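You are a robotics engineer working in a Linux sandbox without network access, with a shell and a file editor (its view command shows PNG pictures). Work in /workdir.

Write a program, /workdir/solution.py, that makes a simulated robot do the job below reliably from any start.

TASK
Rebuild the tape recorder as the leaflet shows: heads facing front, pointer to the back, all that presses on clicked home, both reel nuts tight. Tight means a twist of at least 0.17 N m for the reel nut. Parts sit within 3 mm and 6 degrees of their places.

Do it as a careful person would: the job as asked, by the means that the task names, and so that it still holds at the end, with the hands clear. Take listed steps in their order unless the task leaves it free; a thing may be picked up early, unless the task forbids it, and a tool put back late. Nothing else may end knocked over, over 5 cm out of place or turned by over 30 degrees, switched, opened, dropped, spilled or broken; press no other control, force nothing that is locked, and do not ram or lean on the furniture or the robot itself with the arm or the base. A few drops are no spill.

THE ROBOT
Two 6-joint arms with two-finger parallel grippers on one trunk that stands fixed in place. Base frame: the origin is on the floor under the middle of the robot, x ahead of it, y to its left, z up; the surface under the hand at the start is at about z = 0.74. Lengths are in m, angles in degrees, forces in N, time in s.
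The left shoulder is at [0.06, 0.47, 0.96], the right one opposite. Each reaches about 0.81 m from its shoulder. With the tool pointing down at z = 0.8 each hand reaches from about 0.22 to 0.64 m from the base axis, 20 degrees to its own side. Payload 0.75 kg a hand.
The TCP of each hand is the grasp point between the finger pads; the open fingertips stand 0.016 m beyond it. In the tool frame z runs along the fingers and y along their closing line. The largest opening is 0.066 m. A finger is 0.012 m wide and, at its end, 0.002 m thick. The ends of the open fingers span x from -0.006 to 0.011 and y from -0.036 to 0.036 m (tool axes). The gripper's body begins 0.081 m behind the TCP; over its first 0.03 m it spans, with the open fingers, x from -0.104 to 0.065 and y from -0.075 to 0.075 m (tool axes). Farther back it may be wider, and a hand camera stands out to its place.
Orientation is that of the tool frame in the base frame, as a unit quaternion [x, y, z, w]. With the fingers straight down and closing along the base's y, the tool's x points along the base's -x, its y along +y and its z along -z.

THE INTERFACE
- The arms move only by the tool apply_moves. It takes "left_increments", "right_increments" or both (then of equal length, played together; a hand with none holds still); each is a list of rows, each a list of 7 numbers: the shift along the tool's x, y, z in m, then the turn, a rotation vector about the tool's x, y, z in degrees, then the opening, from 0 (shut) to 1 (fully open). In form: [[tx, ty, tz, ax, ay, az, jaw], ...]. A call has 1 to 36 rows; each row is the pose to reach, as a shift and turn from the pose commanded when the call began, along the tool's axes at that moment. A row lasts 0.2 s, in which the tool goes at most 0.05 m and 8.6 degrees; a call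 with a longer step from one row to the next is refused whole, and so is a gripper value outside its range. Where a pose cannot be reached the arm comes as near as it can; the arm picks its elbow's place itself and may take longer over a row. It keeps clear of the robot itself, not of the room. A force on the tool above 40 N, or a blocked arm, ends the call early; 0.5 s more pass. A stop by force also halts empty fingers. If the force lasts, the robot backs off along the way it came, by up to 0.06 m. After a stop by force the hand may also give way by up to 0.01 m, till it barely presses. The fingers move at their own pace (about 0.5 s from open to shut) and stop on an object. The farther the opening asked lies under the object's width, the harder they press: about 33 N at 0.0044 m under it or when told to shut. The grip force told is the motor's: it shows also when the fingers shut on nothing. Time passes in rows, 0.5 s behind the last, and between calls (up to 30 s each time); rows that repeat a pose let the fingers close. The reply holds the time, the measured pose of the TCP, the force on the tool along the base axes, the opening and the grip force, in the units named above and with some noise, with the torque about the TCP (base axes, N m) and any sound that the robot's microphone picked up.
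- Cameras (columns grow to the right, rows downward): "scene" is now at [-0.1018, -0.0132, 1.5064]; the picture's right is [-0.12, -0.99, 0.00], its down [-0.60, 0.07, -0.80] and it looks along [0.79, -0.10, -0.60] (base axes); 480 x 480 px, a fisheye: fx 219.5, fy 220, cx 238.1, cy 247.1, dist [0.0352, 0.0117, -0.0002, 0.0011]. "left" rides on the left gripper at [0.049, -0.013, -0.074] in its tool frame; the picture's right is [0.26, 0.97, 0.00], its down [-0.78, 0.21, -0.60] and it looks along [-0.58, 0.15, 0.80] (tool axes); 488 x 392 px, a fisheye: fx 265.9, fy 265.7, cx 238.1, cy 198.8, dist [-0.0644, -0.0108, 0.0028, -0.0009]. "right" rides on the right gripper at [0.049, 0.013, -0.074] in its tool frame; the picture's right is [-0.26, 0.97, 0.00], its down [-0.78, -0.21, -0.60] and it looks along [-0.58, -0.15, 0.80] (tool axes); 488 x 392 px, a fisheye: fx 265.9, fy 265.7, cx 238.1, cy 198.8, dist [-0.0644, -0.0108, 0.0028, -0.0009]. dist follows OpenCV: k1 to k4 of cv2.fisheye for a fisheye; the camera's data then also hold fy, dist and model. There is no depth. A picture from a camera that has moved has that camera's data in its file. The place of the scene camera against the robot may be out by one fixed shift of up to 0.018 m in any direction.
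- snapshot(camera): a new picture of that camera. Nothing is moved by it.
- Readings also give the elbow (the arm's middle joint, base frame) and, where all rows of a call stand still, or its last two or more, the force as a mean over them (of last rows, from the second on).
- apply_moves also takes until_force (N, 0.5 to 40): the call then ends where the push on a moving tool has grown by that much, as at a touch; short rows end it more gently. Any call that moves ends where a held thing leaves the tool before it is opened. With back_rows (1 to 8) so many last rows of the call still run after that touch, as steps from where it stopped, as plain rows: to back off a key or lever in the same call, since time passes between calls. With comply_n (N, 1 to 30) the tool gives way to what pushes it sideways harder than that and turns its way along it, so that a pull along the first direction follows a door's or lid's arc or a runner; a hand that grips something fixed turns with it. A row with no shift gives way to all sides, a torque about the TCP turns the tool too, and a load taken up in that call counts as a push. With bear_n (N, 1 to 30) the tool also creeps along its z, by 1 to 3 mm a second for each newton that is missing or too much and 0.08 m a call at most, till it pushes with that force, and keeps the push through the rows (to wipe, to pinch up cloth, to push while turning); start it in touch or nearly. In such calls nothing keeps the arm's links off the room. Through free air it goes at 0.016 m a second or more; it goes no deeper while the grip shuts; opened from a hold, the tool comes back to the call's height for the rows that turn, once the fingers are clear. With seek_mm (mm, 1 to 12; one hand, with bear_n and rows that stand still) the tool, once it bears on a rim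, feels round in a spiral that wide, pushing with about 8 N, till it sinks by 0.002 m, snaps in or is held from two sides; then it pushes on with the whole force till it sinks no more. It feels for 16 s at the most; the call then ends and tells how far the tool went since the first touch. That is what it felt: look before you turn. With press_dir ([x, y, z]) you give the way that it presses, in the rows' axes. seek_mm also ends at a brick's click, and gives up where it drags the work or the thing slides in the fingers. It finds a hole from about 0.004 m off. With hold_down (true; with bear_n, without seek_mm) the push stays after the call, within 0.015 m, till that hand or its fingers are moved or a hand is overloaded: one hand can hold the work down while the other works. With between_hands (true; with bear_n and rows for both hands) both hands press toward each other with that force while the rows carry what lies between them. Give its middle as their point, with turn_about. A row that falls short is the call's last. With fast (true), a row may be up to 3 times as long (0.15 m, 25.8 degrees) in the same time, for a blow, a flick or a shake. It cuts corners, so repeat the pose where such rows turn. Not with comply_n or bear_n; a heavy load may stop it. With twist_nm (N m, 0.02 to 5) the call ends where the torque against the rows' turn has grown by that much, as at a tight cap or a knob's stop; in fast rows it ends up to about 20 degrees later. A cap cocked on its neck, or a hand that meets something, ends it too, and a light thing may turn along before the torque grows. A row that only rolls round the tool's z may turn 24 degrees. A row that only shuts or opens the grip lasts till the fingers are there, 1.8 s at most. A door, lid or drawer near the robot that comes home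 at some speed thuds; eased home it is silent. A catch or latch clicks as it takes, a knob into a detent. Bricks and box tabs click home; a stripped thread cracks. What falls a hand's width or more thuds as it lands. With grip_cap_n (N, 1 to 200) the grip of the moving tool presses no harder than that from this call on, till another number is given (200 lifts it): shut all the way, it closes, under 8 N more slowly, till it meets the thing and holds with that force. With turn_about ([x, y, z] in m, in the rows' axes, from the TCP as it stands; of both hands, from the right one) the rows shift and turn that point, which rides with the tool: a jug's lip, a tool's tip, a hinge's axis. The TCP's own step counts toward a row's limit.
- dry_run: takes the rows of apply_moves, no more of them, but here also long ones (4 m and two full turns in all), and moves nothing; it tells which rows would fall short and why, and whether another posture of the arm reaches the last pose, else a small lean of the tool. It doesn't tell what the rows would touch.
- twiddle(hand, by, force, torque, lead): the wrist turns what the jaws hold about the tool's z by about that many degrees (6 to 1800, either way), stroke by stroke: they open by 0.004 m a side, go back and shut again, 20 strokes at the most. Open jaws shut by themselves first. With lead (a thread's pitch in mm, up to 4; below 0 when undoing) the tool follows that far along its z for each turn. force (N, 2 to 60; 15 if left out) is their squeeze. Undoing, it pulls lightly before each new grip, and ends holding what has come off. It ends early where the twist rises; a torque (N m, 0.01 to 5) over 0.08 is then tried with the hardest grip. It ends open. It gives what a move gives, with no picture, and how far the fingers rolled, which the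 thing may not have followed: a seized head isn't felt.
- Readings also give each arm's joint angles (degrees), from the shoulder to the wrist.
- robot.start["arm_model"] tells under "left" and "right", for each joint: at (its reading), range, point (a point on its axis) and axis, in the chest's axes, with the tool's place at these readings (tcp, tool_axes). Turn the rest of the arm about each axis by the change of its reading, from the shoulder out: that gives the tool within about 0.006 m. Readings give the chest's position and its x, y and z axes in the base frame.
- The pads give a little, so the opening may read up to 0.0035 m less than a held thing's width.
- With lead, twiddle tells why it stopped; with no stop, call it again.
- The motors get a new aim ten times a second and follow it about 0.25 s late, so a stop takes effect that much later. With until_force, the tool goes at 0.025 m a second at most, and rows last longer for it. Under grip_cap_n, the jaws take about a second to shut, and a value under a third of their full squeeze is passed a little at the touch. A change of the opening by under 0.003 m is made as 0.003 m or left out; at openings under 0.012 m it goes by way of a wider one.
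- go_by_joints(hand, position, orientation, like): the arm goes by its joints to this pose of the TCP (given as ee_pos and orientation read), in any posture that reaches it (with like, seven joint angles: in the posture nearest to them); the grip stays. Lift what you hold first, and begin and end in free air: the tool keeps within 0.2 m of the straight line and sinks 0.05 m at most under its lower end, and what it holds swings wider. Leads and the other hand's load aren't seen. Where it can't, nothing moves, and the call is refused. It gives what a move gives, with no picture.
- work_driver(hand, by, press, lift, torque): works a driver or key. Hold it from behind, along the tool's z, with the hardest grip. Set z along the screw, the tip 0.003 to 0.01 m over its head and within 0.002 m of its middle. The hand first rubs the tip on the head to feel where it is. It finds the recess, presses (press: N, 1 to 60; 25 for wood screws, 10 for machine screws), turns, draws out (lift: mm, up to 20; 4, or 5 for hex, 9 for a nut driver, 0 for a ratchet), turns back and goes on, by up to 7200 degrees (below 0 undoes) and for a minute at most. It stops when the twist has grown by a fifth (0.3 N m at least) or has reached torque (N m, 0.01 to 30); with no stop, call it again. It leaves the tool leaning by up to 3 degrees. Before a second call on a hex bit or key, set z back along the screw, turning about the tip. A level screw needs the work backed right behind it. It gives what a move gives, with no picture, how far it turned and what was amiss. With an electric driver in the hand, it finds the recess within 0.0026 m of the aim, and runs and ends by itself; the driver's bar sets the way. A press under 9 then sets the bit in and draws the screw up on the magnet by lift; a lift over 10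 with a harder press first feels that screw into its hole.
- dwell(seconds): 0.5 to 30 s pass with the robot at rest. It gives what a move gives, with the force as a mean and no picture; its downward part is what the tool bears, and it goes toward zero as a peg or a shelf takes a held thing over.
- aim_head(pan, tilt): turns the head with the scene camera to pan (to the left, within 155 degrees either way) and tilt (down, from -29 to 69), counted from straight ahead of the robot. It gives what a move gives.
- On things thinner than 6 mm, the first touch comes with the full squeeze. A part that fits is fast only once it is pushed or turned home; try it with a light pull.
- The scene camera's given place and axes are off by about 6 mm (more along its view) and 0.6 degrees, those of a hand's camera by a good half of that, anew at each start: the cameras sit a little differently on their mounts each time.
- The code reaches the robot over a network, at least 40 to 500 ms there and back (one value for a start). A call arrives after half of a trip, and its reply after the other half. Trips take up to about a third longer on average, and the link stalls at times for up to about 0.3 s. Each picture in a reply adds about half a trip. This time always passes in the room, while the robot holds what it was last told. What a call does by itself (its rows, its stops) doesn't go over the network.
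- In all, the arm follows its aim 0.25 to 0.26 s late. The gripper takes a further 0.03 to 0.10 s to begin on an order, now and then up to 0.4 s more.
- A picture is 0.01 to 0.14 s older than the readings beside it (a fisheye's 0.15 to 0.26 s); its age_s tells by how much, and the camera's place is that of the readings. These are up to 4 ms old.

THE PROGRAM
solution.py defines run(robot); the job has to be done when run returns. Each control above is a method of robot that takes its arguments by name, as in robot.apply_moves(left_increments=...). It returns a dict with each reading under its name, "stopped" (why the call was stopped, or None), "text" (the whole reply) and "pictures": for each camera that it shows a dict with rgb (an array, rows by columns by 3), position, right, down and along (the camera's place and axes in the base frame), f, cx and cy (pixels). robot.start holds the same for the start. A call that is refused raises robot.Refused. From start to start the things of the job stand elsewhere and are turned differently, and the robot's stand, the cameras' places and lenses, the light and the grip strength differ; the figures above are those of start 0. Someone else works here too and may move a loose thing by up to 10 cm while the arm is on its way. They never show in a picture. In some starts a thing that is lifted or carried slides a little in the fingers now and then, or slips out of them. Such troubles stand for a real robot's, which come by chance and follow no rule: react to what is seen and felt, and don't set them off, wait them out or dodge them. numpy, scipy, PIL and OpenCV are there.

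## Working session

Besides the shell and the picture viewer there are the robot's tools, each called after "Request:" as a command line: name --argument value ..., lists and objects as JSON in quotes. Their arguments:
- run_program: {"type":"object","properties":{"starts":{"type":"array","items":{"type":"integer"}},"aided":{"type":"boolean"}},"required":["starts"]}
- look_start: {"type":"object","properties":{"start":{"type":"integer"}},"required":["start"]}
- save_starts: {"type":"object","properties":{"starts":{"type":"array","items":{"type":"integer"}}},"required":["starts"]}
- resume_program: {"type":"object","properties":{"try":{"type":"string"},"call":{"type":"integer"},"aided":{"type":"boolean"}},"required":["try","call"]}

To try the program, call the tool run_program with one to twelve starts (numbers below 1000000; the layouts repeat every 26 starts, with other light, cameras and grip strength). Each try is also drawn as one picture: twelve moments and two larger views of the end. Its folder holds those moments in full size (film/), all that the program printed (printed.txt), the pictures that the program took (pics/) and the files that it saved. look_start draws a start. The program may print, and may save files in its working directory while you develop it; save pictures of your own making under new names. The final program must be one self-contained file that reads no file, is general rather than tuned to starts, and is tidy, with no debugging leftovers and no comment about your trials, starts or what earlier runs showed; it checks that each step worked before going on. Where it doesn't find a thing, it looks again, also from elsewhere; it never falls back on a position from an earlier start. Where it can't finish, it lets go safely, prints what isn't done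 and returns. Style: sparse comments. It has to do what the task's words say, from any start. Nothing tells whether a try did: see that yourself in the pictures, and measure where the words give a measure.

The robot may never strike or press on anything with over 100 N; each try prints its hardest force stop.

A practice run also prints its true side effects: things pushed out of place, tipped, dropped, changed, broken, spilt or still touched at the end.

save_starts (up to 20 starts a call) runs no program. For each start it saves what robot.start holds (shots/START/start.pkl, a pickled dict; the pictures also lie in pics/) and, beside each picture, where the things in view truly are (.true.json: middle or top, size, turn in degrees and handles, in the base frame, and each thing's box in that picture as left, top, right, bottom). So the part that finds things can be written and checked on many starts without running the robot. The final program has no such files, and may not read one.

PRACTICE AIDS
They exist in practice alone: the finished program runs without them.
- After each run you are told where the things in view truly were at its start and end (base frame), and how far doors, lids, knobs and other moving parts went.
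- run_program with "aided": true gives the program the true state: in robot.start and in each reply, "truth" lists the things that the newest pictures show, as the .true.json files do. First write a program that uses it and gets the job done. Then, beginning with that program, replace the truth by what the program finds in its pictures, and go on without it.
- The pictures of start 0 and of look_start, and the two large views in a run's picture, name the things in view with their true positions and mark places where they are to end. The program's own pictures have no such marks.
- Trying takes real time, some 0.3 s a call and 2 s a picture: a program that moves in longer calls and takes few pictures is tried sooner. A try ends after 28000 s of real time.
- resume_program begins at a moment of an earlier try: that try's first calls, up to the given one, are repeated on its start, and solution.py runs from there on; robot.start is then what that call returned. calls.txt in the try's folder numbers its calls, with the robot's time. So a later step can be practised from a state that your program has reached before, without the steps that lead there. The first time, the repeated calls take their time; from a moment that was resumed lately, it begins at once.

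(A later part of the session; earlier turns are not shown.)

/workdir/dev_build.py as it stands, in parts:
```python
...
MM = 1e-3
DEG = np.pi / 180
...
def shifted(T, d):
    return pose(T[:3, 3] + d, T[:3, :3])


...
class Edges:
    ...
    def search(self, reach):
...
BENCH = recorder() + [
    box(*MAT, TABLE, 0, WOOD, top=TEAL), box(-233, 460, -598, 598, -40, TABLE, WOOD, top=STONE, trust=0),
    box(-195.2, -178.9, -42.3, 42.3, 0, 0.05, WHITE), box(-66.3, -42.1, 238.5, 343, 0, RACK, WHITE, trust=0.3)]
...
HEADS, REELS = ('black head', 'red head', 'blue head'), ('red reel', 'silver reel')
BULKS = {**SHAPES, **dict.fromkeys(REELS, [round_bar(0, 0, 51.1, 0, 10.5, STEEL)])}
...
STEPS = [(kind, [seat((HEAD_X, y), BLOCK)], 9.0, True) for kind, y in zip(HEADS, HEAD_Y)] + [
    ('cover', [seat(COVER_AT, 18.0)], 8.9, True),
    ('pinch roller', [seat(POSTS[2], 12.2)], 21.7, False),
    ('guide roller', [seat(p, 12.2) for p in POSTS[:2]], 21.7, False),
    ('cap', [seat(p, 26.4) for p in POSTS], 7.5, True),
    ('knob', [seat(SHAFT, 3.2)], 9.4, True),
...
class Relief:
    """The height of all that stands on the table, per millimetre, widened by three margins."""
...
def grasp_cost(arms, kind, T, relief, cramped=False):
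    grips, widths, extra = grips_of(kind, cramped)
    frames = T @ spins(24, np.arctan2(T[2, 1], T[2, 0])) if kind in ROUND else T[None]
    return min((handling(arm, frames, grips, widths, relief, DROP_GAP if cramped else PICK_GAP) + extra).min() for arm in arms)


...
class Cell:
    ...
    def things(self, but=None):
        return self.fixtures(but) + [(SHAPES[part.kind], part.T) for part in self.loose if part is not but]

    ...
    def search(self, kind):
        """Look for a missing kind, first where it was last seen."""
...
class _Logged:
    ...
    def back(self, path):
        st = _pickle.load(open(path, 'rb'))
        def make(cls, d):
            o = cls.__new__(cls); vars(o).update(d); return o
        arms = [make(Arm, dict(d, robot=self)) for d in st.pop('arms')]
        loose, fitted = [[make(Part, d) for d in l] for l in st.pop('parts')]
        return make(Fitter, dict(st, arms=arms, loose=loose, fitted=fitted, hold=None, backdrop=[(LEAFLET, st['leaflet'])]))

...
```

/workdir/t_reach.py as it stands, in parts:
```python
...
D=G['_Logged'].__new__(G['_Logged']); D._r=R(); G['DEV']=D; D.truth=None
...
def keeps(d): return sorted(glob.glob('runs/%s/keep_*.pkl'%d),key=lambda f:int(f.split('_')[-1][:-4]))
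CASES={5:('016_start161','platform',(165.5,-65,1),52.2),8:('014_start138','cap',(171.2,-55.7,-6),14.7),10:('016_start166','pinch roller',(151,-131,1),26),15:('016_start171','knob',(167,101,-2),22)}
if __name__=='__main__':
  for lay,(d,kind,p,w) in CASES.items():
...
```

```bash
cd /workdir && f=runs/021_start332/out.txt; grep -n "Trying again\|=====" $f; n=$(grep -n "cannot reach its goal" $f | cut -d: -f1); sed -n "$((n-22)),$((n+28))p" $f | cut -c1-175; echo ....; n=$(grep -n "held up" $f | cut -d: -f1); sed -n "$((n-14)),$((n+22))p" $f | cut -c1-175
```

```text
58:===== fetch platform [167.9 -85.4  -5.4] False
64:===== fetch platform [167.  -85.1  -5.4] True
84:===== fetch platform [167.  -85.1  -5.4] True
124:===== black head
157:===== red head
191:===== blue head
229:Trying again: the left hand cannot reach its goal.
318:Trying again: the blue head does not go onto its post.
360:===== cover
383:===== pinch roller
407:===== guide roller
431:===== guide roller
455:===== cap
478:===== cap
494:Trying again: the right hand is held up on its way down.
517:===== cap
541:===== knob
586:===== platform
618:===== platform
652:===== red reel
679:===== silver reel
704:===== nut
818:===== nut
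197 look l sup 0.69 corr [-1.2 -1.2  3.5 -0.3  0.1  0.1]
      refit 0.76 [ 0.   0.1  0.2 -0.2  0.1 -0. ]
      over blue head at [-54.5 -26.2 109.8] yaw -0 tilt 1 TRUE off [-0.   1.2 -3.1] yaw 0 tilt 1
201 t449 l peck blue head aim [0. 0.] level 0.0 landed [ 0.  -0.5  1.7] F [ 6. -7.  9.] open 17.0 
202 t452 l peck blue head aim [-0.   0.7] level 1.2 landed [-0.1 -0.7 -0.1] F [ 7. -7.  8.] open 17.0 
203 t454 l peck blue head aim [0.  1.3] level 0.5 landed [-0.1 -0.6 -0.1] F [ 8. -8.  6.] open 17.0 
204 t456 l peck blue head aim [0.1 1.7] level 0.2 landed [-0.5 -0.2  1.4] F [ 2. -2.  4.] open 17.0 
205 t458 l peck blue head aim [0.7 1.9] level 0.6 landed [-0.1  0.2  0.5] F [ 3. -3.  4.] open 17.0 
206 t460 l peck blue head aim [1.4 0.4] level 0.6 landed [ 0.2 -1.2  1.5] F [ 6. -8.  8.] open 17.0 
207 t462 l peck blue head aim [1.1 2.4] level 1.2 landed [ 0.1 -0.1 -0.4] F [ 5. -8.  5.] open 17.0 
208 t464 l   deeper [ 0.3 -0.3 -2. ] F [-7. 12.  9.] open 17.0 
209 t466 l peck blue head aim [1.2 2.8] level 1.2 landed [0.1 0.1 0.6] F [ 3. -5.  4.] open 17.0 
210 t468 l peck blue head aim [1.3 3.3] level 1.2 landed [-0.2  0.7 -0.3] F [ 5. -8.  4.] open 17.0 
211 t470 l   deeper [-0.2  0.4 -1.3] F [-8. 11.  9.] open 17.0 
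215 look l sup 0.73 corr [-0.1 -0.3 -1.7  0.2  0.2 -0.4]
      refit 0.73 [-0.7  0.1 -0.6 -0.  -0.6 -0.3]
      over blue head at [-52.1 -22.6 103.2] yaw 0 tilt 1 TRUE off [ 1.6  0.6 -0.5] yaw 0 tilt 0
219 t478 l peck blue head aim [0.2 0.2] level -0.1 landed [-0.7 -0.1 -0.7] F [-8. 11.  4.] open 17.0 
220 t480 l peck blue head aim [0.8 0.4] level -0.1 landed [-0.6 -0.8 -0.4] F [ 4. -5.  7.] open 17.0 
221 t483 l peck blue head aim [1.1 0.7] level -0.0 landed [-0.7 -0.3  0. ] F [-1.  0.  5.] open 17.0 
222 t485 l peck blue head aim [1.7 0.6] level -0.0 landed [ 3.1 -1.2  0.4] F [  7. -10.   5.] open 17.0 
223 t487 l peck blue head aim [1. 1.] level 0.2 landed [ 1.8 -0.6  0.3] F [ 5. -7.  4.] open 17.0 
Trying again: the left hand cannot reach its goal.
224 t491 l travel miss [ 0.3  0.3  1.1 -0.1 -0.5 -0.3] F [-0. -1.  2.] open 17.0 
225 look l sup 0.81 corr [ 1.2  1.4 -1.5  0.  -0.3  0.1]
      refit 0.75 [ 0.   0.   0.  -0.3 -0.3 -0.1]
227 t494 l set down [ 0.5  0.4 -0.3] F [-7.  5.  3.] open 17.0 
232 t502 l travel miss [ 2.1 -0.7  1.3 -0.2  0.1  0.1] F [-1.  2. -4.] open 66.0 
233 look l sup 0.83 corr [-0.5  0.5 -0.3 -0.2  0.3  0.1]
234 t505 l travel miss [-1.9 -1.9  1.7 -0.1  0.3 -0.1] F [ 1. -1.  3.] open 66.0 
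235 look l sup 0.82 corr [ 0.4 -0.9  0.7  0.2 -0.1 -0.1]
      found 3220 lead 606 blue head at [-37.6 215.4   9.1] yaw -161 tilt 90 TRUE off [ 0.1 -0.4 -0.4] yaw -15 tilt 90
236 t516 l travel miss [-0.2  0.8 -0.6  0.2  0.3  0.2] F [ 7. -8. -3.] open 66.0 
237 look l sup 0.82 corr [-0.   0.5 -0.4 -0.1 -0.1 -0. ]
238 t519 l travel miss [ 0.4 -3.   2.2 -1.1 -0.3  0.1] F [0. 1. 2.] open 66.0 
239 look l sup 0.83 corr [-0.5 -0.7  0.3  0.2  0.   0.1]
      found 3926 lead 613 blue head at [-37.4 215.4   9.1] yaw -11 tilt 90 TRUE off [-0.1 -0.4 -0.4] yaw -15 tilt 90
   plan blue head cost 11.3 left rest w 27 [-37 215  12] hd 74 lean -40 -> [-123  323    8] hd -120 lean +50 
241 t538 l travel miss [ 0.4  3.4 -0.5  0.8 -0.4 -0.1] F [ 1. -1.  2.] open 66.0 
242 look l sup 0.95 corr [ 1.6  0.  -0.3 -0.1 -0.2 -0. ]
      sighted 0.55 [ 0.1 -0.1 -0.1  0.  -0.  -0.5] blue head at [-37.3 215.3   9. ] yaw -160 tilt 90 TRUE off [-0.2 -0.3 -0.3] yaw -15 tilt 90
245 t541 l above [-0.6 -0.4 -0.1] F [-8.  5.  3.] open 38.1 
246 t542 l at the grasp [ 0.2 -0.4  0.2] F [-6.  4.  4.] open 38.1 
250 look l sup 0.90 corr [-0.1 -0.3 -0.1  0.  -0.   0. ]
      refit 0.78 [-0.6  0.2  0.2  0.6 -1.1  0.3]
252 t555 l travel miss [-1.8 -0.3 -1.9 -0.2 -0.  -0.1] F [ 0. -1.  2.] open 25.4 
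253 look l sup 0.79 corr [-1.9  1.  -0.3 -0.   0.3  0.2]
      refit 0.72 [ 0.4 -0.2 -0.6 -0.3 -0.6  0.1]
255 t558 l set down [ 0.4 -0.5  0.3] F [2. 1. 3.] open 25.4 
260 t566 l travel miss [ 2.  -1.2  2.6 -0.4 -0.1  0.2] F [ 1. -0. -4.] open 66.0 
261 look l sup 0.88 corr [-0.3 -0.5  0.7  0.1  0.1 -0.1]
....
518 look r sup 0.51 corr [ 0.1  1.8 -2.5 -0.2  0.5  0.8]
519 t1012 r travel miss [-0.5  0.7 -0.   0.3  0.1 -0.2] F [-10.  -3.   1.] open 65.7 
520 look r sup 0.95 corr [ 1.4 -0.7  1.6  0.1 -0.5 -0.7]
      found 849 lead 248 cap at [ 200.7 -168.4   -4.2] yaw -92 tilt 90 TRUE off [ 2.8 -1.6 -2.1] yaw -25 tilt 0
521 t1019 r travel miss [-0.2 -0.7 -0.1 -0.1 -0.2  0.4] F [2. 0. 3.] open 65.7 
522 look r sup 0.61 corr [-0.8 -0.  -0.2  0.   0.1 -0.1]
523 t1021 r travel miss [-0.1 -0.7  0.6 -0.4  0.2  0.1] F [-13.   1.   3.] open 65.7 
524 look r sup 0.00 corr [0. 0. 0. 0. 0. 0.]
      found 1180 lead 589 cap at [ 203.7 -170.1   -6.6] yaw 2 tilt 0 TRUE off [-0.2  0.1  0.3] yaw -25 tilt 0
   plan cap cost 1.1 right SEAT w 15 [ 204 -170   -6] hd 10 lean +20 -> [-30 116 100] hd 45 lean +19 
525 t1029 r travel miss [ 5.   0.7 11.   0.4 -1.  -0.3] F [-0. -0. -1.] open 65.7 
526 look r sup 0.75 corr [ 0.1 -0.  -0.  -0.  -0.   0.2]
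      sighted 0.77 [-0.8  0.3  0.  -0.  -0.  -0. ] cap at [ 202.9 -169.8   -6.6] yaw 2 tilt 0 TRUE off [ 0.6 -0.2  0.3] yaw -25 tilt 0
529 t1033 r above [-2.6 -0.  -5.9] F [ 8.  2. -2.] open 25.7 
Trying again: the right hand is held up on its way down.
530 t1038 r travel miss [-2.9 -1.  -6.7 -0.6  0.7  0.2] F [-0.  0.  1.] open 65.7 
531 look r sup 0.86 corr [ 0.8 -1.1  0.5 -0.2 -0.1 -0.1]
532 t1045 r travel miss [ 0.2  0.1  0.8  0.1 -0.2 -0. ] F [1. 1. 2.] open 65.7 
533 look r sup 0.81 corr [-1.1  1.7  0.1  0.2  0.   0. ]
      found 2678 lead 1286 cap at [  34.2 -185.1    5. ] yaw 1 tilt 0 TRUE off [ 0.3  0.1 -0.3] yaw 114 tilt 0
   plan cap cost 0.4 right SEAT w 15 [  34 -185    6] hd 82 lean +0 -> [ -30 -116  100] hd 29 lean +0 
534 t1050 r travel miss [0.4 1.7 0.2 0.2 0.1 0.3] F [-8. -3.  2.] open 65.7 
535 look r sup 0.72 corr [-1.  -0.5  0.   0.1  0.1  0. ]
      sighted 0.86 [-0.2 -0.6 -0.   0.  -0.   0. ] cap at [  34.  -185.7    5. ] yaw 1 tilt 0 TRUE off [ 0.5  0.7 -0.3] yaw 114 tilt 0
536 t1052 r above [-0.5  0.6 -0.5] F [1. 1. 3.] open 25.7 
537 t1053 r at the grasp [ 0.2 -0.2  0.7] F [-3. -0.  2.] open 25.7 
541 look r sup 0.72 corr [ 0.1 -0.2  0.2 -0.1  0.1 -0.1]
      refit 0.79 [ 0.5 -0.1 -1.2 -0.1 -0.9 -0. ]
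542 t1060 r travel miss [ 0.2 -1.6  0.6  0.  -0.1 -0.4] F [1. 0. 3.] open 13.9 
543 look r sup 0.85 corr [ 1.6  0.4 -0.2 -0.  -0.1  0.1]
      refit 0.71 [-0.   0.1  0.1  0.  -0.   0. ]
      over cap at [ -28.  -117.   118.8] yaw -52 tilt 0 TRUE off [ 0.5 -0.  -0.1] yaw 64 tilt 1
545 t1064 r peck cap aim [0. 0.] level 0.0 landed [ 0.3  0.7 -5.5] F [-0. -0.  4.] open 13.9 
546 t1065 r down [0.3 0.6 1.6] F [-7. -6.  7.] open 13.9 
547 t1066 r push 8 [ 0.  -0.3  2.3] F [-2. -2. 19.] open 13.9 | heard: snap
551 t1070 r MOUNTED cap clicked True F [ 1.  0. -3.] open 20.8 
Fitted: cap.
```

```bash
cd /workdir && cat > t_27.py <<'E'
import glob,re,collections,numpy as np
rows=[]
for d in sorted(glob.glob('runs/01[689]_start*')+glob.glob('runs/021_start*')):
    cur=None
    for i,l in enumerate(open(d+'/out.txt')):
        m=re.search(r'plan ([a-z ]+) cost ([\d.]+) (\w+) SEAT.*-> (.*)',l)
        if m: cur=[m.group(1),float(m.group(2)),m.group(3)[0],m.group(4).strip(),0,d[5:].replace('_start','/'),int(d.split('start')[1])%26]
        if cur and ' peck ' in l: cur[4]+=1
        if cur and ('MOUNTED' in l or 'Trying again' in l):
            rows.append(cur+['ok' if 'MOUNTED' in l else l.strip()[14:50]]); cur=None
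print(len(rows))
for r in sorted(rows,key=lambda r:-r[4])[:32]: print(r)
print()
for r in sorted([r for r in rows if 'head' in r[0]],key=lambda r:-r[1])[:25]: print(r)
E
python t_27.py
```

```text
651
['nut', 2.0, 'r', '[ 52 -68 108] hd -150 lean -35', 40, '016/165', 9, 'the nut does not go onto its post.']
['nut', 2.3, 'r', '[ 52 -68 108] hd -150 lean -35', 40, '016/165', 9, 'the nut does not go onto its post.']
['nut', 2.8, 'r', '[ 52 -68 108] hd -150 lean -35', 40, '016/165', 9, 'the nut does not go onto its post.']
['nut', 3.2, 'r', '[ 52 -68 108] hd -150 lean -35', 40, '016/165', 9, 'the nut does not go onto its post.']
['nut', 2.8, 'r', '[ 52 -68 108] hd -120 lean -40', 40, '016/165', 9, 'the nut does not go onto its post.']
['nut', 3.1, 'r', '[ 52 -68 108] hd -120 lean -40', 40, '016/165', 9, 'the nut does not go onto its post.']
['silver reel', 2.3, 'r', '[ 50 -69  88] hd -150 lean -35', 36, '021/325', 13, 'the silver reel does not go onto its']
['blue head', 4.4, 'l', '[-52 -22  88] hd -90 lean +50', 36, '021/332', 20, 'the blue head does not go onto its p']
['red head', 2.4, 'l', '[-52   8  88] hd 90 lean -35', 24, '021/358', 20, 'ok']
['blue head', 5.0, 'l', '[-52 -22  88] hd -90 lean +50', 23, '018/239', 5, 'ok']
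['nut', 0.1, 'r', '[ 52 -68 108] hd 45 lean -4', 23, '021/332', 20, 'ok']
['cap', 3.6, 'r', '[-30 116 100] hd -165 lean -50', 18, '016/168', 12, 'ok']
['blue head', 0.7, 'l', '[-52 -22  88] hd 90 lean -19', 14, '016/163', 7, 'ok']
['blue head', 4.9, 'l', '[-52 -22  88] hd 90 lean -40', 14, '021/317', 5, 'ok']
['blue head', 5.7, 'l', '[-52 -22  88] hd -90 lean +45', 14, '021/332', 20, 'the left hand cannot reach its goal.']
['blue head', 0.7, 'l', '[-52 -22  88] hd 90 lean -19', 13, '016/162', 6, 'ok']
['black head', 1.5, 'l', '[-52  38  88] hd 90 lean -29', 13, '018/239', 5, 'ok']
['blue head', 0.7, 'l', '[-52 -22  88] hd 90 lean -19', 11, '018/236', 2, 'ok']
['red head', 3.7, 'r', '[-52   8  88] hd -90 lean -45', 11, '018/247', 13, 'ok']
['red head', 3.6, 'r', '[-52   8  88] hd -90 lean -45', 11, '021/325', 13, 'ok']
['black head', 0.2, 'l', '[-52  38  88] hd -90 lean +4', 10, '016/162', 6, 'ok']
['black head', 0.2, 'l', '[-52  38  88] hd -90 lean +4', 10, '016/163', 7, 'ok']
['pinch roller', 8.8, 'r', '[-68 -80  87] hd 14 lean +45', 10, '016/167', 11, 'ok']
['blue head', 0.7, 'l', '[-52 -22  88] hd 90 lean -19', 10, '021/314', 2, 'ok']
['nut', 0.1, 'l', '[ 52  68 108] hd -15 lean +4', 10, '021/329', 17, 'ok']
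['black head', 0.2, 'l', '[-52  38  88] hd -90 lean +4', 10, '021/334', 22, 'ok']
['blue head', 5.1, 'l', '[-52 -22  88] hd 90 lean -40', 10, '021/358', 20, 'ok']
['nut', 0.7, 'r', '[ 52 -68 108] hd -165 lean -19', 9, '016/160', 4, 'ok']
['knob', 1.9, 'l', '[-86 112  81] hd 163 lean -29', 9, '016/168', 12, 'ok']
['black head', 1.5, 'l', '[-52  38  88] hd 90 lean -29', 9, '021/317', 5, 'ok']
['blue head', 3.6, 'r', '[-52 -22  88] hd -90 lean -45', 8, '018/235', 1, 'ok']
['nut', 2.0, 'l', '[ 52  68 108] hd 150 lean -29', 8, '018/237', 3, 'ok']

['black head', 6.6, 'r', '[-52  38  88] hd 90 lean +45', 7, '016/167', 11, 'ok']
['black head', 6.0, 'r', '[-52  38  88] hd 90 lean +45', 3, '016/167', 11, 'the right hand cannot reach its goal']
['blue head', 5.7, 'l', '[-52 -22  88] hd -90 lean +45', 14, '021/332', 20, 'the left hand cannot reach its goal.']
['blue head', 5.3, 'l', '[-52 -22  88] hd -90 lean +45', 8, '021/332', 20, 'ok']
['blue head', 5.1, 'l', '[-52 -22  88] hd 90 lean -40', 0, '016/161', 5, 'the left hand cannot reach its goal.']
['blue head', 5.1, 'l', '[-52 -22  88] hd 90 lean -40', 10, '021/358', 20, 'ok']
['blue head', 5.0, 'l', '[-52 -22  88] hd 90 lean -40', 6, '018/239', 5, 'the left hand cannot reach its goal.']
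['blue head', 5.0, 'l', '[-52 -22  88] hd -90 lean +50', 23, '018/239', 5, 'ok']
['red head', 4.9, 'r', '[-52   8  88] hd -90 lean -45', 1, '016/167', 11, 'ok']
['blue head', 4.9, 'l', '[-52 -22  88] hd 90 lean -40', 14, '021/317', 5, 'ok']
['blue head', 4.4, 'l', '[-52 -22  88] hd -90 lean +50', 36, '021/332', 20, 'the blue head does not go onto its p']
['blue head', 3.7, 'r', '[-52 -22  88] hd -90 lean -45', 1, '016/170', 14, 'ok']
['red head', 3.7, 'r', '[-52   8  88] hd -90 lean -45', 11, '018/247', 13, 'ok']
['blue head', 3.7, 'r', '[-52 -22  88] hd -90 lean -45', 4, '021/331', 19, 'ok']
['blue head', 3.6, 'r', '[-52 -22  88] hd 90 lean +35', 5, '016/161', 5, 'ok']
['blue head', 3.6, 'r', '[-52 -22  88] hd -90 lean -45', 2, '016/168', 12, 'ok']
['blue head', 3.6, 'r', '[-52 -22  88] hd -90 lean -45', 8, '018/235', 1, 'ok']
['red head', 3.6, 'r', '[-52   8  88] hd -90 lean -45', 11, '021/325', 13, 'ok']
['blue head', 3.5, 'r', '[-52 -22  88] hd -90 lean -45', 7, '016/167', 11, 'ok']
['black head', 3.1, 'l', '[-52  38  88] hd 90 lean +29', 1, '018/234', 0, 'ok']
['red head', 2.5, 'l', '[-52   8  88] hd 90 lean -40', 3, '021/332', 20, 'ok']
['red head', 2.4, 'l', '[-52   8  88] hd 90 lean -40', 2, '016/161', 5, 'ok']
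['red head', 2.4, 'l', '[-52   8  88] hd 90 lean -40', 2, '018/239', 5, 'ok']
['red head', 2.4, 'l', '[-52   8  88] hd 90 lean -40', 2, '021/317', 5, 'ok']
['red head', 2.4, 'l', '[-52   8  88] hd 90 lean -35', 24, '021/358', 20, 'ok']
```

```bash
cd /workdir && sed -n 1,330p src/detect.py
```

```text
# ---------------------------------------------------------------- finding the parts

def tones(rgb):
    r, g, b = np.moveaxis(np.log(rgb + 10), -1, 0)
    return np.stack([(r + g + b) / 3, r - g, b - (r + g) / 2], -1).astype(np.float32)


# A coat is a paint on a level, a sloping or an upright face.
TONES = (tones(PAINTS[:, None, :3]) - np.outer([0, 0.35, 0.68], X)).reshape(-1, 3).astype(np.float32)
SPREADS = (PAINTS[:, None, [3, 4, 4]] + np.outer([0, 0.4, 1], [0.06, 0.07, 0.04])).reshape(-1, 3).astype(np.float32)
GROUND = (3 * TEAL, 3 * STONE, 3 * CREAM)
STRANGE = 0.5


def coats(eye, rays, placed):
    depth, steep, paint, owner = (a.reshape(rays.shape[:2]) for a in cast(eye, rays.reshape(-1, 3), placed))
    return depth, 3 * paint + np.digitize(steep, (0.2, 0.65)), owner


def surprise(miss, spread):
    return np.minimum(0.5 * ((miss / spread) ** 2).sum(-1) + np.log(spread).sum(-1), STRANGE)


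def smooth_ground(tone, inside):
    """The tone of a plain surface without what lies on it."""
    small, inside = tone[::3, ::3], inside[::3, ::3]
    guess = np.median(small[inside], 0) + 0 * small
    for width, spread in ((16, (0.3, 0.07, 0.07)), (8, (0.22, 0.06, 0.05)), (4, (0.15, 0.05, 0.04)), (3, (0.1, 0.04, 0.03))):
        w = (inside * np.exp(-(((small - guess) / spread) ** 2).sum(-1) ** 2 / 8)).astype(np.float32)
        total = cv2.GaussianBlur(w, (0, 0), width)[..., None]
        guess = (cv2.GaussianBlur(small * w[..., None], (0, 0), width) + 0.02 * guess) / (total + 0.02)
    return cv2.resize(guess.astype(np.float32), None, fx=3, fy=3)[:tone.shape[0], :tone.shape[1]]


def square(n):
    return np.ones((n, n), np.uint8)


class Sight:
    """A located view, compared pixel by pixel with the bare bench."""

    def __init__(self, view, others):
        self.view, self.eye = view, view.T[:3, 3]
        h, w = view.image.shape[:2]
        uv = np.stack(np.meshgrid(np.arange(w), np.arange(h)), -1)
        rays = view.rays(uv).astype(np.float32)
        depth, coat, owner = coats(self.eye, rays, [(BENCH, np.eye(4))] + others + view.carried())
        self.depth, self.drop = depth.astype(np.float32), (depth * rays[..., 2]).astype(np.float16)
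        self.known = cv2.erode(((owner == 0) & view.inside(uv, 4)).astype(np.uint8), square(5)) > 0
        self.tone = tones(view.image)
        self.glare = np.clip((view.image.max(-1, keepdims=True) - 232) / 16, 0, 1).astype(np.float16)
        plain = self.known & np.isin(coat, GROUND)
        self.tone -= np.median((self.tone - TONES[coat])[plain], 0) if plain.any() else 0
        mean, spread = TONES[coat], SPREADS[coat]
        grain = ndimage.gaussian_gradient_magnitude(self.tone[..., 0], 0.8)
        rough = np.zeros((h, w), np.float32)
        for k in GROUND:
            inside = self.known & (coat == k)
            if inside[::3, ::3].sum() > 30:
                mean[inside], spread[inside] = smooth_ground(self.tone, inside)[inside], (0.08, 0.035, 0.03)
                core = cv2.erode(inside.astype(np.uint8), square(9)) > 0
                rough[core] = np.clip(grain[core] / (0.008 + 1.2 * np.median(grain[inside])) - 1.5, 0, 4)
        share = cv2.GaussianBlur(plain[::3, ::3].astype(np.float32), (0, 0), 4) + 0.01
        light = cv2.GaussianBlur((plain * (mean - TONES[coat])[..., 0])[::3, ::3], (0, 0), 4) / share
        light = 0.8 * cv2.resize(light, None, fx=3, fy=3)[:h, :w]
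        self.tone[..., 0] -= light
        mean[..., 0] -= light * plain
        rim = cv2.dilate((coat // 3 == WOOD).astype(np.uint8), square(7)) | cv2.morphologyEx(
            (coat == 3 * TEAL).astype(np.uint8), cv2.MORPH_GRADIENT, square(5)) & cv2.dilate((coat == 3 * STONE).astype(np.uint8), square(5))
        spread = cv2.dilate(spread, square(3))
        miss = np.minimum(self.tone - cv2.erode(mean, square(5)), 0) + np.maximum(self.tone - cv2.dilate(mean, square(5)), 0)
        miss[..., 0] *= np.where(miss[..., 0] < 0, np.clip(spread[..., 0] / 0.3, 0.55, 1), 1)
        self.bare = np.minimum(surprise(miss, spread) + rough, STRANGE)
        self.bare[rim > 0] = np.minimum(self.bare, surprise(self.tone - TONES[3 * WOOD + 1], SPREADS[3 * WOOD + 1]))[rim > 0]
        self.odd = self.known & (np.isin(coat, GROUND) | (coat // 3 == WHITE)) & (self.bare > np.where(plain, -4, -1))

    def window(self, p, radius):
        """The rows and columns round a point."""
        u, v = self.view.project(p)
        r = 1.15 * radius / np.linalg.norm(p - self.eye) * self.view.f[0] + 1
        return np.s_[max(0, int(v - r)):max(0, int(v + r + 2)), max(0, int(u - r)):max(0, int(u + r + 2))]

    def rays(self, window):
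        rows, columns = (np.arange(n)[s] for n, s in zip(self.depth.shape, window))
        return self.view.rays(np.stack(np.meshgrid(columns, rows), -1))

    def coat(self, kind, T, window, hidden=True):
        """The coat that a part would show at each pixel, below 0 where none."""
        depth, coat, _ = coats(self.eye, self.rays(window), [(SHAPES[kind], T)])
        return np.where(depth < self.depth[window] + 0.002, coat, -1) if hidden else coat

    def gain(self, coat, window, light=0.0, trust=1.0):
        """How much better than the bare bench these coats explain each pixel."""
        miss = (self.tone[window] - TONES[coat] - X * light) * (1 - self.glare[window] * np.float32([0.3, 0.7, 0.7]))
        g = self.bare[window] - surprise(miss, SPREADS[coat] * [trust, 1, 1])
        return np.where(self.known[window] & (coat >= 0), np.maximum(g, -5), 0).astype(np.float32)

    def worth(self, kind, T):
        """The evidence for a part, summed over its square millimetres."""
        middle = apply(T, MIDDLES[kind])
        window = self.window(middle, RADII[kind])
        coat = self.coat(kind, T, window)
        if not (coat >= 0).any():
            return 0.0
        light = np.clip(np.median((self.tone[window] - TONES[coat])[coat >= 0, 0]), -0.45, 0.45)
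        return self.gain(coat, window, light, 0.8).sum() * self.pixel(middle) ** 2

    def pixel(self, p):
        return np.linalg.norm(p - self.eye) / self.view.f[0] / MM

    def shows(self, p, radius=0.008):
        """The share of the surroundings of a point that is in plain sight."""
        if not self.view.inside(self.view.project(p), 6):
            return 0.0
        window = self.window(p, radius)
        return float((self.known[window] & (self.depth[window] > np.linalg.norm(p - self.eye) - 0.03)).mean())

    def explain(self, kind, T):
        """Leave out the pixels of a part that has been found."""
        if self.view.inside(self.view.project(apply(T, MIDDLES[kind])), -60):
            window = self.window(apply(T, MIDDLES[kind]), RADII[kind] + 0.008)
            if self.odd[window].size:
                shown = (coats(self.eye, self.rays(window), [(BULKS[kind], T)])[2] >= 0).astype(np.uint8)
                self.known[window] &= shown == 0
                self.odd[window] &= cv2.dilate(shown, square(9)) == 0

    def seeds(self):
        """The middles and areas (mm2) of the patches that nothing explains."""
        odd = self.odd.astype(np.uint8)
        odd = cv2.morphologyEx(cv2.morphologyEx(odd, cv2.MORPH_CLOSE, square(5)), cv2.MORPH_OPEN, square(5))
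        _, labels, stats, middles = cv2.connectedComponentsWithStats(odd)
        found = []
        for k in range(1, len(stats)):
            ray = self.view.rays(middles[k])
            level = self.eye[2] + float(np.median(self.drop[(labels == k) & (self.depth < 2)]))
            p = self.eye + ray * (level + 0.006 - self.eye[2]) / ray[2]
            found.append((p, stats[k, 4] * self.pixel(p) ** 2))
        return found


FLOOR = Relief([(BENCH, np.eye(4))])
PLAUSIBLE, CLEAR_LEAD = 450, 200
# A large shape finds more to agree with by chance.
HANDICAPS = {kind: 0.8 * max((r / MM) ** 2 - 200, 0) for kind, r in RADII.items()}
SYMMETRIC = ('pinch roller', 'guide roller')
SPINS = {'knob': (12, 360), 'cover': (12, 180), **dict.fromkeys(HEADS, (12, 360)), **dict.fromkeys(REELS, (4, 120))}


def floor_near(p, radius):
    """The heights of the bench round a point."""
    return FLOOR.height(p + np.vstack([ring(0, 0, r, 0, 12) for r in (0, radius / 2, radius)]), 0)


def outward(p):
    """The heading down from the mat's edge that is nearest to a point, and the distance to that edge."""
    d = np.array([MAT[0] - p[0] / MM, p[0] / MM - MAT[1], MAT[2] - p[1] / MM, p[1] / MM - MAT[3]])
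    return (np.pi, 0, -np.pi / 2, np.pi / 2)[d.argmax()], d.max() * MM


def rests(kind, p, level):
    """The ways in which a part may rest near p, each with the play of its tilt in degrees."""
    n, span = SPINS.get(kind, (1, 0))
    spins = [about_z(span * DEG * i / n) for i in range(n)]
    heading, distance = outward(p)
    # A roller looks alike from both ends; one that has toppled off the mat points away from it.
    headings = [about_z(heading + a * DEG) for a in (range(-75, 90, 30) if kind in SYMMETRIC else range(0, 360, 30))]
    if 0 < level < 20:
        return [(R, 5 if kind in HEADS else 0.5) for R in spins] if kind in HEADS + REELS else []
    if kind in HEADS:
        sides = [turn(X * a * np.pi / 2) for a in (1, -1, 2)] + [about_y(a * np.pi / 2) for a in (1, -1)]
        return [(H @ R, 1) for H in headings for R in sides]
    found = [(R, 0.5) for R in spins]
    if kind in ('cap', 'knob', 'nut', 'platform'):
        found.append((about_y(np.pi), 0.5))
    if RADII[kind] < 0.03:
        found += [(H @ about_y(np.pi / 2), 3) for H in headings]
    if level < 0 and distance < RADII[kind] + 0.005:
        tilts = (28, 40) if RADII[kind] < 0.02 else (14, 22) if kind == 'platform' else (8, 15)
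        found += [(turn(about_z(heading)[:, 1] * a * DEG) @ R, 8) for a in tilts for R in spins[::2]]
    return found


def resting(kind, R, level, eye, ray):
    """The pose on a level that has the part's middle on the ray."""
    low = 0 if kind in HEADS and 0 < level < 20 else (POINTS[kind] @ R[2]).min()
    if kind == 'knob' and abs(R[2, 2]) < 0.1:
        low += 0.0031
    middle = R @ MIDDLES[kind]
    return pose(eye + ray * (level * MM - low + middle[2] - eye[2]) / ray[2] - middle, R)


def guesses(sight, seed, kind):
    """For each level and way of resting, the best pose of a part near the seed, with its worth and its play."""
    ray, found = unit(seed - sight.eye), {}
    for level in (TABLE, 0, RACK, DECK):
        p = sight.eye + ray * (level * MM + 0.006 - sight.eye[2]) / ray[2]
        if np.abs(floor_near(p, 0.016) / MM - level).min() > 1 or not sight.shows(p):
            continue
        inner, outer = sight.window(p, RADII[kind] + 0.002), sight.window(p, 1.7 * RADII[kind] + 0.004)
        if sight.odd[outer].sum() * sight.pixel(p) ** 2 < 0.15 * (RADII[kind] / MM) ** 2:
            continue
        corner = np.array([outer[1].start - inner[1].start, outer[0].start - inner[0].start])
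        gains = {}
        for way, (R, play) in enumerate(rests(kind, seed, level)):
            coat, total = sight.coat(kind, resting(kind, R, level, sight.eye, ray), inner, False), 0
            for k in np.unique(coat[coat >= 0]):
                if k not in gains:
                    gains[k] = sight.gain(k, outer)
                total = total + cv2.matchTemplate(gains[k], (coat == k).astype(np.float32), cv2.TM_CCORR)
            if gains and np.ndim(total):
                _, worth, _, shift = cv2.minMaxLoc(total)
                T = resting(kind, R, level, sight.eye, sight.view.rays(sight.view.project(p) + corner + shift))
                if np.abs(floor_near(apply(T, MIDDLES[kind]), 0.006 + (play > 4) * RADII[kind]) / MM - level).min() < 1:
                    found[level, way] = worth * sight.pixel(p) ** 2 - HANDICAPS[kind], T, play
    return found


def fit_part(views, kind, T, stiffness, others, reach=7, keen=False, home=None):
    """The pose that lays a part's edges on the pictures, and those edges."""
    centred = pose(MIDDLES[kind])
    home, T = (T if home is None else home) @ centred, T @ centred
    while True:
        edges = [Edges(v, [(SHAPES[kind], T @ inv(centred))], others + v.carried(), reach, 2.0, keen) for v in views]
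        d, _ = best_nudge(edges, T[:3, 3], stiffness, gap(T, home), reach * np.array([0.5, 0.35, 0.25]))
        for e in edges:
            e.offset = e.offset - (e.slopes(T[:3, 3]) @ d)[:, None]
        T = nudged(T, d)
        if reach <= 3:
            return T @ inv(centred), edges
        reach = max(3, int(reach * 0.65))


DRAWS = np.random.default_rng(0).normal(size=(4000, 6)) * np.linspace(0, 3, 4000)[:, None]


def pointer_turn(view, T):
    """How far the knob's pointer is seen turned from where the pose T has it; zero if it isn't seen."""
    turns = np.linspace(-24, 24, 97) * DEG
    a, aside, across, along = np.meshgrid(turns, np.linspace(-2.5, 2.5, 41), [-1.35, -0.45, 0.45, 1.35],
                                          np.linspace(-3.8, 3.8, 16), indexing='ij')
    flat = 6 + (along + 1j * (aside + across)) * np.exp(1j * a)
    uv = view.project(apply(T, np.stack([flat.real, flat.imag, 17.4 + 0 * a], -1) * MM))
    light = np.log(view.sample(uv.reshape(len(turns), -1, 2)).mean(-1) + 10).reshape(a.shape)
    ridge = (light.mean(-1) @ [-0.5, 0.5, 0.5, -0.5]).max(1)
    if ridge.max() < 0.22 or unit(view.T[:3, 3] - T[:3, 3]) @ T[:3, 2] < 0.4:
        return 0.0
    return np.average(turns, weights=np.maximum(ridge - 0.9 * ridge.max(), 0))


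def track(view, kind, T, stiffness, others):
    """The pose of a part that is thought to be near T, and the share of its edges that the view bears out."""
    middle, reach = pose(MIDDLES[kind]), 22
    edges = Edges(view, [(SHAPES[kind], T)], others + view.carried(), reach, 2.0, True)
    if edges.weight.sum() < 5:
        return T, 0.0
    nudges = DRAWS @ np.linalg.cholesky(np.linalg.inv(stiffness)).T
    near = np.pad(ndimage.grey_dilation(edges.strength, structure=[[-0.75, -0.2, 0, -0.2, -0.75]]), ((0, 0), (1, 1)))
    moved = np.clip(nudges @ edges.slopes((T @ middle)[:3, 3]).T + reach + 1.5, 0, 2 * reach + 2).astype(int)
    shares = near[np.arange(len(near)), moved] @ edges.weight / edges.weight.sum()
    unlikely = 0.06 * np.log1p((DRAWS ** 2).sum(1) / 6)
    fits = []
    for _ in range(3):
        k = (shares - unlikely).argmax()
        shares[np.abs(moved - moved[k]).mean(1) < 2] = 0
        guess = nudged(T @ middle, nudges[k]) @ inv(middle)
        found, (e,) = fit_part([view], kind, guess, stiffness, others, 4, True, T)
        d = gap(T @ middle, found @ middle)
        share = e.support() / max(e.weight.sum(), 8)
        fits.append((share - 0.06 * np.log1p(d @ stiffness @ d / 6), found, share))
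    _, found, share = max(fits, key=lambda f: f[0])
    return found @ pose(R=about_z(pointer_turn(view, found) if kind == 'knob' else 0)), share


def wrong_end(sight, T):
    """Whether the sight shows a cap's hole at its closed end, or none at its open end."""
    below = (sight.eye - T[:3, 3]) @ T[:3, 2] < 0
    end = shifted(T, 0 if below else 2 * MIDDLES['cap'][2] * T[:3, 2])
    if abs(unit(sight.eye - end[:3, 3]) @ T[:3, 2]) < 0.55 or sight.pixel(end[:3, 3]) > 0.9 or sight.shows(end[:3, 3], 0.004) < 0.9:
        return False
    rings = apply(end, np.stack([ring(0, 0, r, 0, 12) for r in (0.8, 2, 4.3, 5.2)]) * MM)
    light = np.log(sight.view.sample(sight.view.project(rings)).mean(-1) + 10)
    return below != (np.median(light[2:].max(0) - light[:2].min(0)) > 0.08)


def wrong_face(sight, T):
    """Whether the sight shows a lying platform bright on its felt side, or dark on its bare one."""
    uv = sight.view.project(apply(T, ring(0, 0, 14, 6, 24) * MM))
    light = np.median(ndimage.map_coordinates(sight.tone[..., 0], uv.T[::-1], order=0, mode='nearest'))
    return light > 5.0 if T[2, 2] > 0.9 else T[2, 2] < -0.9 and light < 4.7


def weigh(sights, kind, T, play):
    """Fit a guess to all the sights; gives its evidence and its pose."""
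    stiffness = spring((3, 3, 0.2 + 0.2 * play), (play, play, 10))
    views, guess, bench = [s.view for s in sights], T, [(BENCH, np.eye(4))]
    if RADII[kind] > 0.04:
        T, _ = fit_part(views, kind, T, stiffness / 4, bench, 18)
    T, edges = fit_part(views, kind, fit_part(views, kind, T, stiffness, bench)[0], stiffness, bench, 4, True, T)
    lines = [(e.support(0.8) - 0.3 * e.weight.sum()) * 3 * s.pixel(T[:3, 3]) for e, s in zip(edges, sights)]
    evidence = np.mean([s.worth(kind, T) for s in sights]) + 35 * np.mean(lines) - HANDICAPS[kind] - 300 * (T[2, 3] > DECK * MM - 0.005)
    # Shadows and stains have no sharp outline.
    share = sum(e.support(0.8) for e in edges) / (sum(e.weight.sum() for e in edges) + 1e-9)
    upended = {'cap': wrong_end, 'platform': wrong_face}.get(kind)
    credit = np.clip((share - 0.22) / 0.1, 0, 1) * 0.8 ** (sum(upended(s, T) for s in sights) if upended else 0)
    middle, R = apply(T, MIDDLES[kind]), T[:3, :3]
    skin = (POINTS[kind] - MIDDLES[kind]) * np.linspace([0, 0, 1], 1, 12)[:, None]
    rise, tipped = middle[2] - apply(guess, MIDDLES[kind])[2], angle(R @ guess[2, :3], Z)
    if play > 6:
        under = skin @ R.T + middle
        sunk = (FLOOR.height(under, 0).clip(max=0) - under[..., 2]).max()
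        middle[2] += sunk if sunk > -0.004 or RADII[kind] < 0.025 else 0
        evidence, flaws = evidence - 200, [angle(R[:, 2], Z) < 0.5 * angle(guess[:3, 2], Z)]
    else:
        if play < 4:
            R, middle[2] = turn(np.cross(R @ guess[2, :3], Z)) @ R, middle[2] - rise
        core = (1 - 0.003 / RADII[kind]) * skin @ R.T + middle
        flaws = [abs(rise) > 0.004, tipped > (4 + 2 * play) * DEG, (FLOOR.height(core, 0).clip(max=0) > core[..., 2] + 0.003).any()]
    evidence = min(evidence, evidence * credit * 0.75 ** sum(flaws))
    STAT[evidence] = [(e.support(0.8), e.weight.sum(), s.worth(kind, T), s.pixel(T[:3, 3])) for e, s in zip(edges, sights)]  #D
    return evidence, pose(middle - R @ MIDDLES[kind], R)


STAT = {}  #D


def identify(sights, seed, kinds):
    """For each kind that may lie at the seed, its best poses with their evidence."""
    rough = {}
```

```bash
cd /workdir && sed -n 330,450p src/detect.py; sed -n 657,835p runs/021_start358/out.txt | grep -v "travel miss\| look " | cut -c1-160; grep -n "platform\|SPINDLE" src/models.py
```

```text
    rough = {}
    for kind in kinds:
        each = [guesses(sight, seed, kind) for sight in sights[:2]]
        ways = [[g[way] for g in each if way in g] for way in sorted(set().union(*each))]
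        rough[kind] = sorted(((np.mean([g[0] for g in way]), *max(way, key=lambda g: g[0])[1:]) for way in ways), key=lambda g: -g[0])
    top = max([g[0][0] for g in rough.values() if g], default=0)
    found = []
    for kind, options in rough.items():
        tried = []
        for worth, T, play in options:
            if worth < max(0.6 * top - 600, 0.7 * options[0][0] - 400, -400) or len(tried) > 15:
                break
            alike = sum(angle(T[:3, 2], B[:3, 2]) < 0.2 and abs(T[2, 3] - B[2, 3]) < 0.004 for B in tried)
            if kind in HEADS + REELS + ('cover',) or alike < 1 + (kind == 'knob'):
                tried.append(T)
                found.append((*weigh(sights, kind, T, play), kind))
    evidence, T, kind = max(found, key=lambda f: f[0], default=(0, None, None))
    if evidence > 3 * PLAUSIBLE and RADII[kind] > 0.025:
        # A large part that has been dropped may lie propped up on one side.
        middle = pose(MIDDLES[kind])
        for a in range(0, 360, 60):
            propped = nudged(T @ middle, np.r_[0, 0, 0.005, about_z(a * DEG)[:, 0] * 15 * DEG]) @ inv(middle)
            found.append((*weigh(sights, kind, propped, 8), kind))
    return sorted(found, key=lambda f: -f[0])


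def best_sights(sights, p, n=4):
    """The sights that show a point best, from different directions."""
    merit = np.array([s.shows(p) ** 2 / s.pixel(p) ** 2 for s in sights])
    rays, chosen = unit(p - np.array([s.eye for s in sights])), []
    while len(chosen) < n and merit.max() > (0.3 if chosen else 0.1):
        chosen.append(sights[merit.argmax()])
        merit = merit * (1 - np.exp(-((rays - rays[merit.argmax()]) ** 2).sum(1) / 0.05))
    return chosen


class Part:
    """A loose thing: what it may be, and what it is taken for."""

    def __init__(self, options):
        self.options, self.inspected = options, False
        self.evidence, self.T, self.kind = options[0]

    @property
    def tilt(self):
        return angle(self.T[:3, 2], Z)

    @property
    def lead(self):
        """By how much its evidence beats that of any other kind or way of lying."""
        def differs(T, kind):
            alike = np.diag(self.T[:3, :3].T @ T[:3, :3])
            return kind != self.kind or (abs(alike[2]) if kind in SYMMETRIC else alike[2]) < 0.93 or (kind in HEADS and alike[0] < 0.9)
        return self.evidence - max([w for w, T, kind in self.options if differs(T, kind)], default=0)

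    @property
    def middle(self):
        return apply(self.T, MIDDLES[self.kind])

    @property
    def level(self):
        return np.abs(self.T[2, :3]).max() > 0.9995

    def put(self, T):
        self.T, self.options = T, [(self.evidence, T, self.kind)]


def within(part, p, height=0.02):
    p = apply(inv(part.T), p)
    return any((s.normals[:-2] @ p < s.offsets[:-2] + 0.004).all() and abs(p[2] - s.middle[2]) < height for s in BULKS[part.kind])


def overlap(a, b):
    """Whether the middle of one part lies within the other."""
    return within(a, b.middle) or within(b, a.middle)


def examine(sights, p, kinds):
    """Identify what lies at p, and again from its middle if that is elsewhere."""
    options, seeds = [], []
    while sights and len(seeds) < 3 and all(np.linalg.norm(p - seed) > 0.005 for seed in seeds):
        seeds.append(p)
        options = sorted(options + identify(sights, p, kinds), key=lambda o: -o[0])
        p = Part(options).middle if options and options[0][0] > 0 else p
    return [o for o in options if overlap(Part(options), Part([o]))]


def find_parts(sights, wanted, known, hints, admits):
    """The wanted parts that the sights show beside the known ones, at the hints or at any other admitted place."""
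    for sight in sights:
        for part in known:
            sight.explain(part.kind, part.T)
    found, tried, hints, seeds = [], [], list(hints), None
    missing = Counter(wanted) - Counter(part.kind for part in known)
    while hints or missing and (not known or Counter(wanted) - Counter(part.kind for part in known + found)):
        if not hints and seeds is None:
            seeds = sorted(((area ** 0.3 / s.pixel(p) * s.shows(p), *p) for s in sights for p, area in s.seeds()
                            if area > 45 and s.pixel(p) < 1.4 and p[0] < 0.26 and admits(p)), reverse=True)
        kinds = sorted(set(wanted if hints else missing))
        fresh = hints or [np.array(p) for merit, *p in seeds if merit > 1 and all(np.linalg.norm(p - q) > 0.012 for q in tried)]
        if not fresh:
            break
        p = fresh.pop(0)
        options = examine(best_sights(sights, p), p, kinds)
        part = options and Part(options)
        if part and part.evidence > PLAUSIBLE and admits(part.middle) and not any(overlap(part, other) for other in known + found):
            found.append(part)
            seeds = None
            for s in sights:
                s.explain(part.kind, part.T)
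        else:
            tried.append(p)
    return found


def sort_out(parts, wanted):
    """Share the wanted kinds out among the parts; gives those that got one."""
    worth = np.array([[max([w for w, _, k in part.options if k == kind], default=0) / part.options[0][0] ** 0.5
                       for kind in wanted] for part in parts]).reshape(len(parts), len(wanted))
    chosen = []
    for i, j in zip(*optimize.linear_sum_assignment(-np.maximum(worth, 0))):
      found 798 lead 742 platform at [ 77.2 -70.   94.1] yaw 64 tilt 90 TRUE off [-9.7 10.  -1.4] yaw -132 tilt 56
      found 4535 lead 1315 platform at [ 67.3 -59.7  94.2] yaw 65 tilt 56 TRUE off [ 0.2 -0.3 -1.5] yaw -132 tilt 56
      found 576 lead 576 nut at [ 75.4 -67.6  80. ] yaw 31 tilt 90 TRUE off [-156.9 -202.4  -73.3] yaw -9 tilt 0
      found 1278 lead 2662 platform at [-28.6 -14.   94.1] yaw 179 tilt 90 TRUE off [ 96.1 -46.   -1.4] yaw -132 tilt 56
      found 663 lead 638 platform at [ 52.4 -48.8  94.1] yaw 39 tilt 90 TRUE off [ 15.1 -11.2  -1.4] yaw -132 tilt 56
      found 1774 lead 1160 platform at [ 66.1 -60.8  93.7] yaw 116 tilt 97 TRUE off [ 1.4  0.8 -1. ] yaw -132 tilt 56
      found 3885 lead 3140 platform at [ 67.4 -58.   94. ] yaw 85 tilt 71 TRUE off [ 0.1 -2.  -1.3] yaw -132 tilt 56
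      found 1178 lead 982 platform at [ 77.6 -70.4  94.1] yaw -118 tilt 90 TRUE off [-10.1  10.4  -1.4] yaw -132 tilt 56
LOST the platform cannot be made out
===== red reel
16:SPINDLES = ((52.2, 68.0), (52.2, -68.0))
29:    steps = [(p, 3.8, 23, 2.9, 35.2) for p in SPINDLES] + [(p, 5.8, 12.2, 2.9, 33.9) for p in POSTS]
33:    return s + [round_bar(*p, 9.9, d, d + 0.8, DARK) for p in SPINDLES]
102:    'platform': [round_bar(0, 0, 26.1, 0, 10, STEEL), round_bar(0, 0, 25.7, 10, 12.3, DARK),
109:LANDMARKS = {'cover': cover(0.25), **{kind: BULKS[kind] for kind in ('platform', *REELS)}}
127:    ('platform', [seat(p, 1.6) for p in SPINDLES], 33.6, False),
128:    ('red reel', [seat(SPINDLES[0], 13.9)], 21.3, False),
129:    ('silver reel', [seat(SPINDLES[1], 13.9)], 21.3, False),
130:    ('nut', [seat(p, 30.7) for p in SPINDLES], 4.5, False)]
```

```bash
cd /workdir && cat > t_28.py <<'E'
from t_reach import *
from multiprocessing import Pool
def one(d):
    s=int(d.split('start')[1]); K=keeps(d[5:]); out=[]
    try: cell=D.back(K[0])
    except Exception as e: return out
    for part in cell.loose:
        p=part.middle
        if p[0]>.12 and abs(p[1])<.235 and part.kind not in REELS:
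            n=[k for k,*_ in STEPS].index(part.kind)
            relief=Relief([(BENCH,np.eye(4))]+cell.things(part)+[(BULKS[k],T) for k,seats,_,_ in STEPS[:n+1] for T in seats]); sg=np.sign(p[1])
            c=[grasp_cost(cell.arms,part.kind,shifted(part.T,np.array([x,-y*sg,0])*MM),relief,cr) for cr in (False,True) for x,y in ((0,0),(3,5),(-3,5))]
            if max(c)>1.7: out.append('%2d %s %-12s %s t%2.0f %s'%(s%26,d[5:].replace('_start','/'),part.kind,(p/MM).round(),part.tilt/DEG,np.array(c)))
    return out
if __name__=='__main__':
    ds=[d for d in sorted(glob.glob('runs/01[678]_start*')+glob.glob('runs/021_start*')) if keeps(d[5:])]
    with Pool(2) as P: R=sum(P.map(one,ds),[])
    print('\n'.join(sorted(R)))
E
timeout 550 python -u t_28.py
```

```text
 2 018/236 platform     [ 180. -173.   -5.] t 0 [4.4 inf inf 4.3 5.6 6. ]
 2 021/314 platform     [ 179. -173.   -5.] t 0 [4.3 inf inf 4.3 5.6 6. ]
 5 016/161 platform     [165. -65.   2.] t 9 [inf inf inf inf inf inf]
 5 017/187 platform     [165. -65.   2.] t10 [inf inf inf inf inf inf]
 5 017/213 platform     [165. -65.   2.] t10 [inf inf inf inf inf inf]
 5 018/239 platform     [165. -65.   2.] t10 [inf inf inf inf inf inf]
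 5 021/317 platform     [165. -65.   2.] t10 [inf inf inf inf inf inf]
 8 017/190 cap          [171. -56.  -7.] t180 [inf inf inf inf inf inf]
 8 017/216 cap          [171. -56.  -7.] t180 [inf inf inf inf inf inf]
 8 018/242 cap          [170. -57.  -7.] t180 [inf inf inf inf inf inf]
 8 021/320 cap          [171. -56.  -7.] t180 [inf inf inf inf inf inf]
 9 016/165 guide roller [ 133. -173.    7.] t 0 [2.  2.6 2.2 2.  2.4 2.2]
 9 016/165 knob         [165. 150.  -3.] t 0 [inf inf inf 3.5 4.9 5.5]
 9 018/243 guide roller [ 133. -174.    7.] t 0 [2.1 3.  2.5 2.  3.  2.5]
 9 018/243 knob         [165. 150.  -3.] t 0 [3.8 inf inf 3.7 7.8 4. ]
 9 021/321 guide roller [ 133. -173.    7.] t 0 [1.9 2.3 2.1 1.9 2.3 2.1]
 9 021/321 knob         [165. 150.  -3.] t 0 [3.  3.6 inf 2.5 3.  5.2]
10 016/166 pinch roller [ 151. -131.    1.] t33 [inf inf inf inf inf inf]
10 017/192 pinch roller [ 150. -132.    1.] t33 [inf inf inf inf inf inf]
10 017/218 pinch roller [ 150. -132.    1.] t33 [inf inf inf inf inf inf]
10 018/244 pinch roller [ 150. -132.    1.] t33 [inf inf inf inf inf inf]
11 016/167 pinch roller [ 169. -215.   -5.] t 0 [6.6 inf inf 5.7 inf 5.7]
13 018/247 pinch roller [ 168. -204.   -5.] t 0 [6.2 inf inf 5.9 inf 5.7]
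13 021/325 pinch roller [ 168. -204.   -5.] t 0 [inf inf 6.4 5.7 6.4 4.6]
15 017/197 knob         [168. 101.  -3.] t 0 [inf inf inf inf inf inf]
15 017/223 knob         [168. 101.  -3.] t 0 [inf inf inf inf inf inf]
15 018/249 knob         [168. 101.  -3.] t 0 [inf inf inf inf inf inf]
20 021/332 knob         [168. 193.  -3.] t 0 [3.1 3.3 3.  3.1 3.3 2.9]
20 021/332 platform     [168. -85.  -5.] t 0 [inf inf inf 6.3 inf 6.1]
20 021/358 knob         [168. 193.  -3.] t 0 [2.7 3.3 2.8 2.7 3.3 2.8]
20 021/358 platform     [168. -86.  -5.] t 0 [inf inf inf 4.8 4.8 5.1]
```

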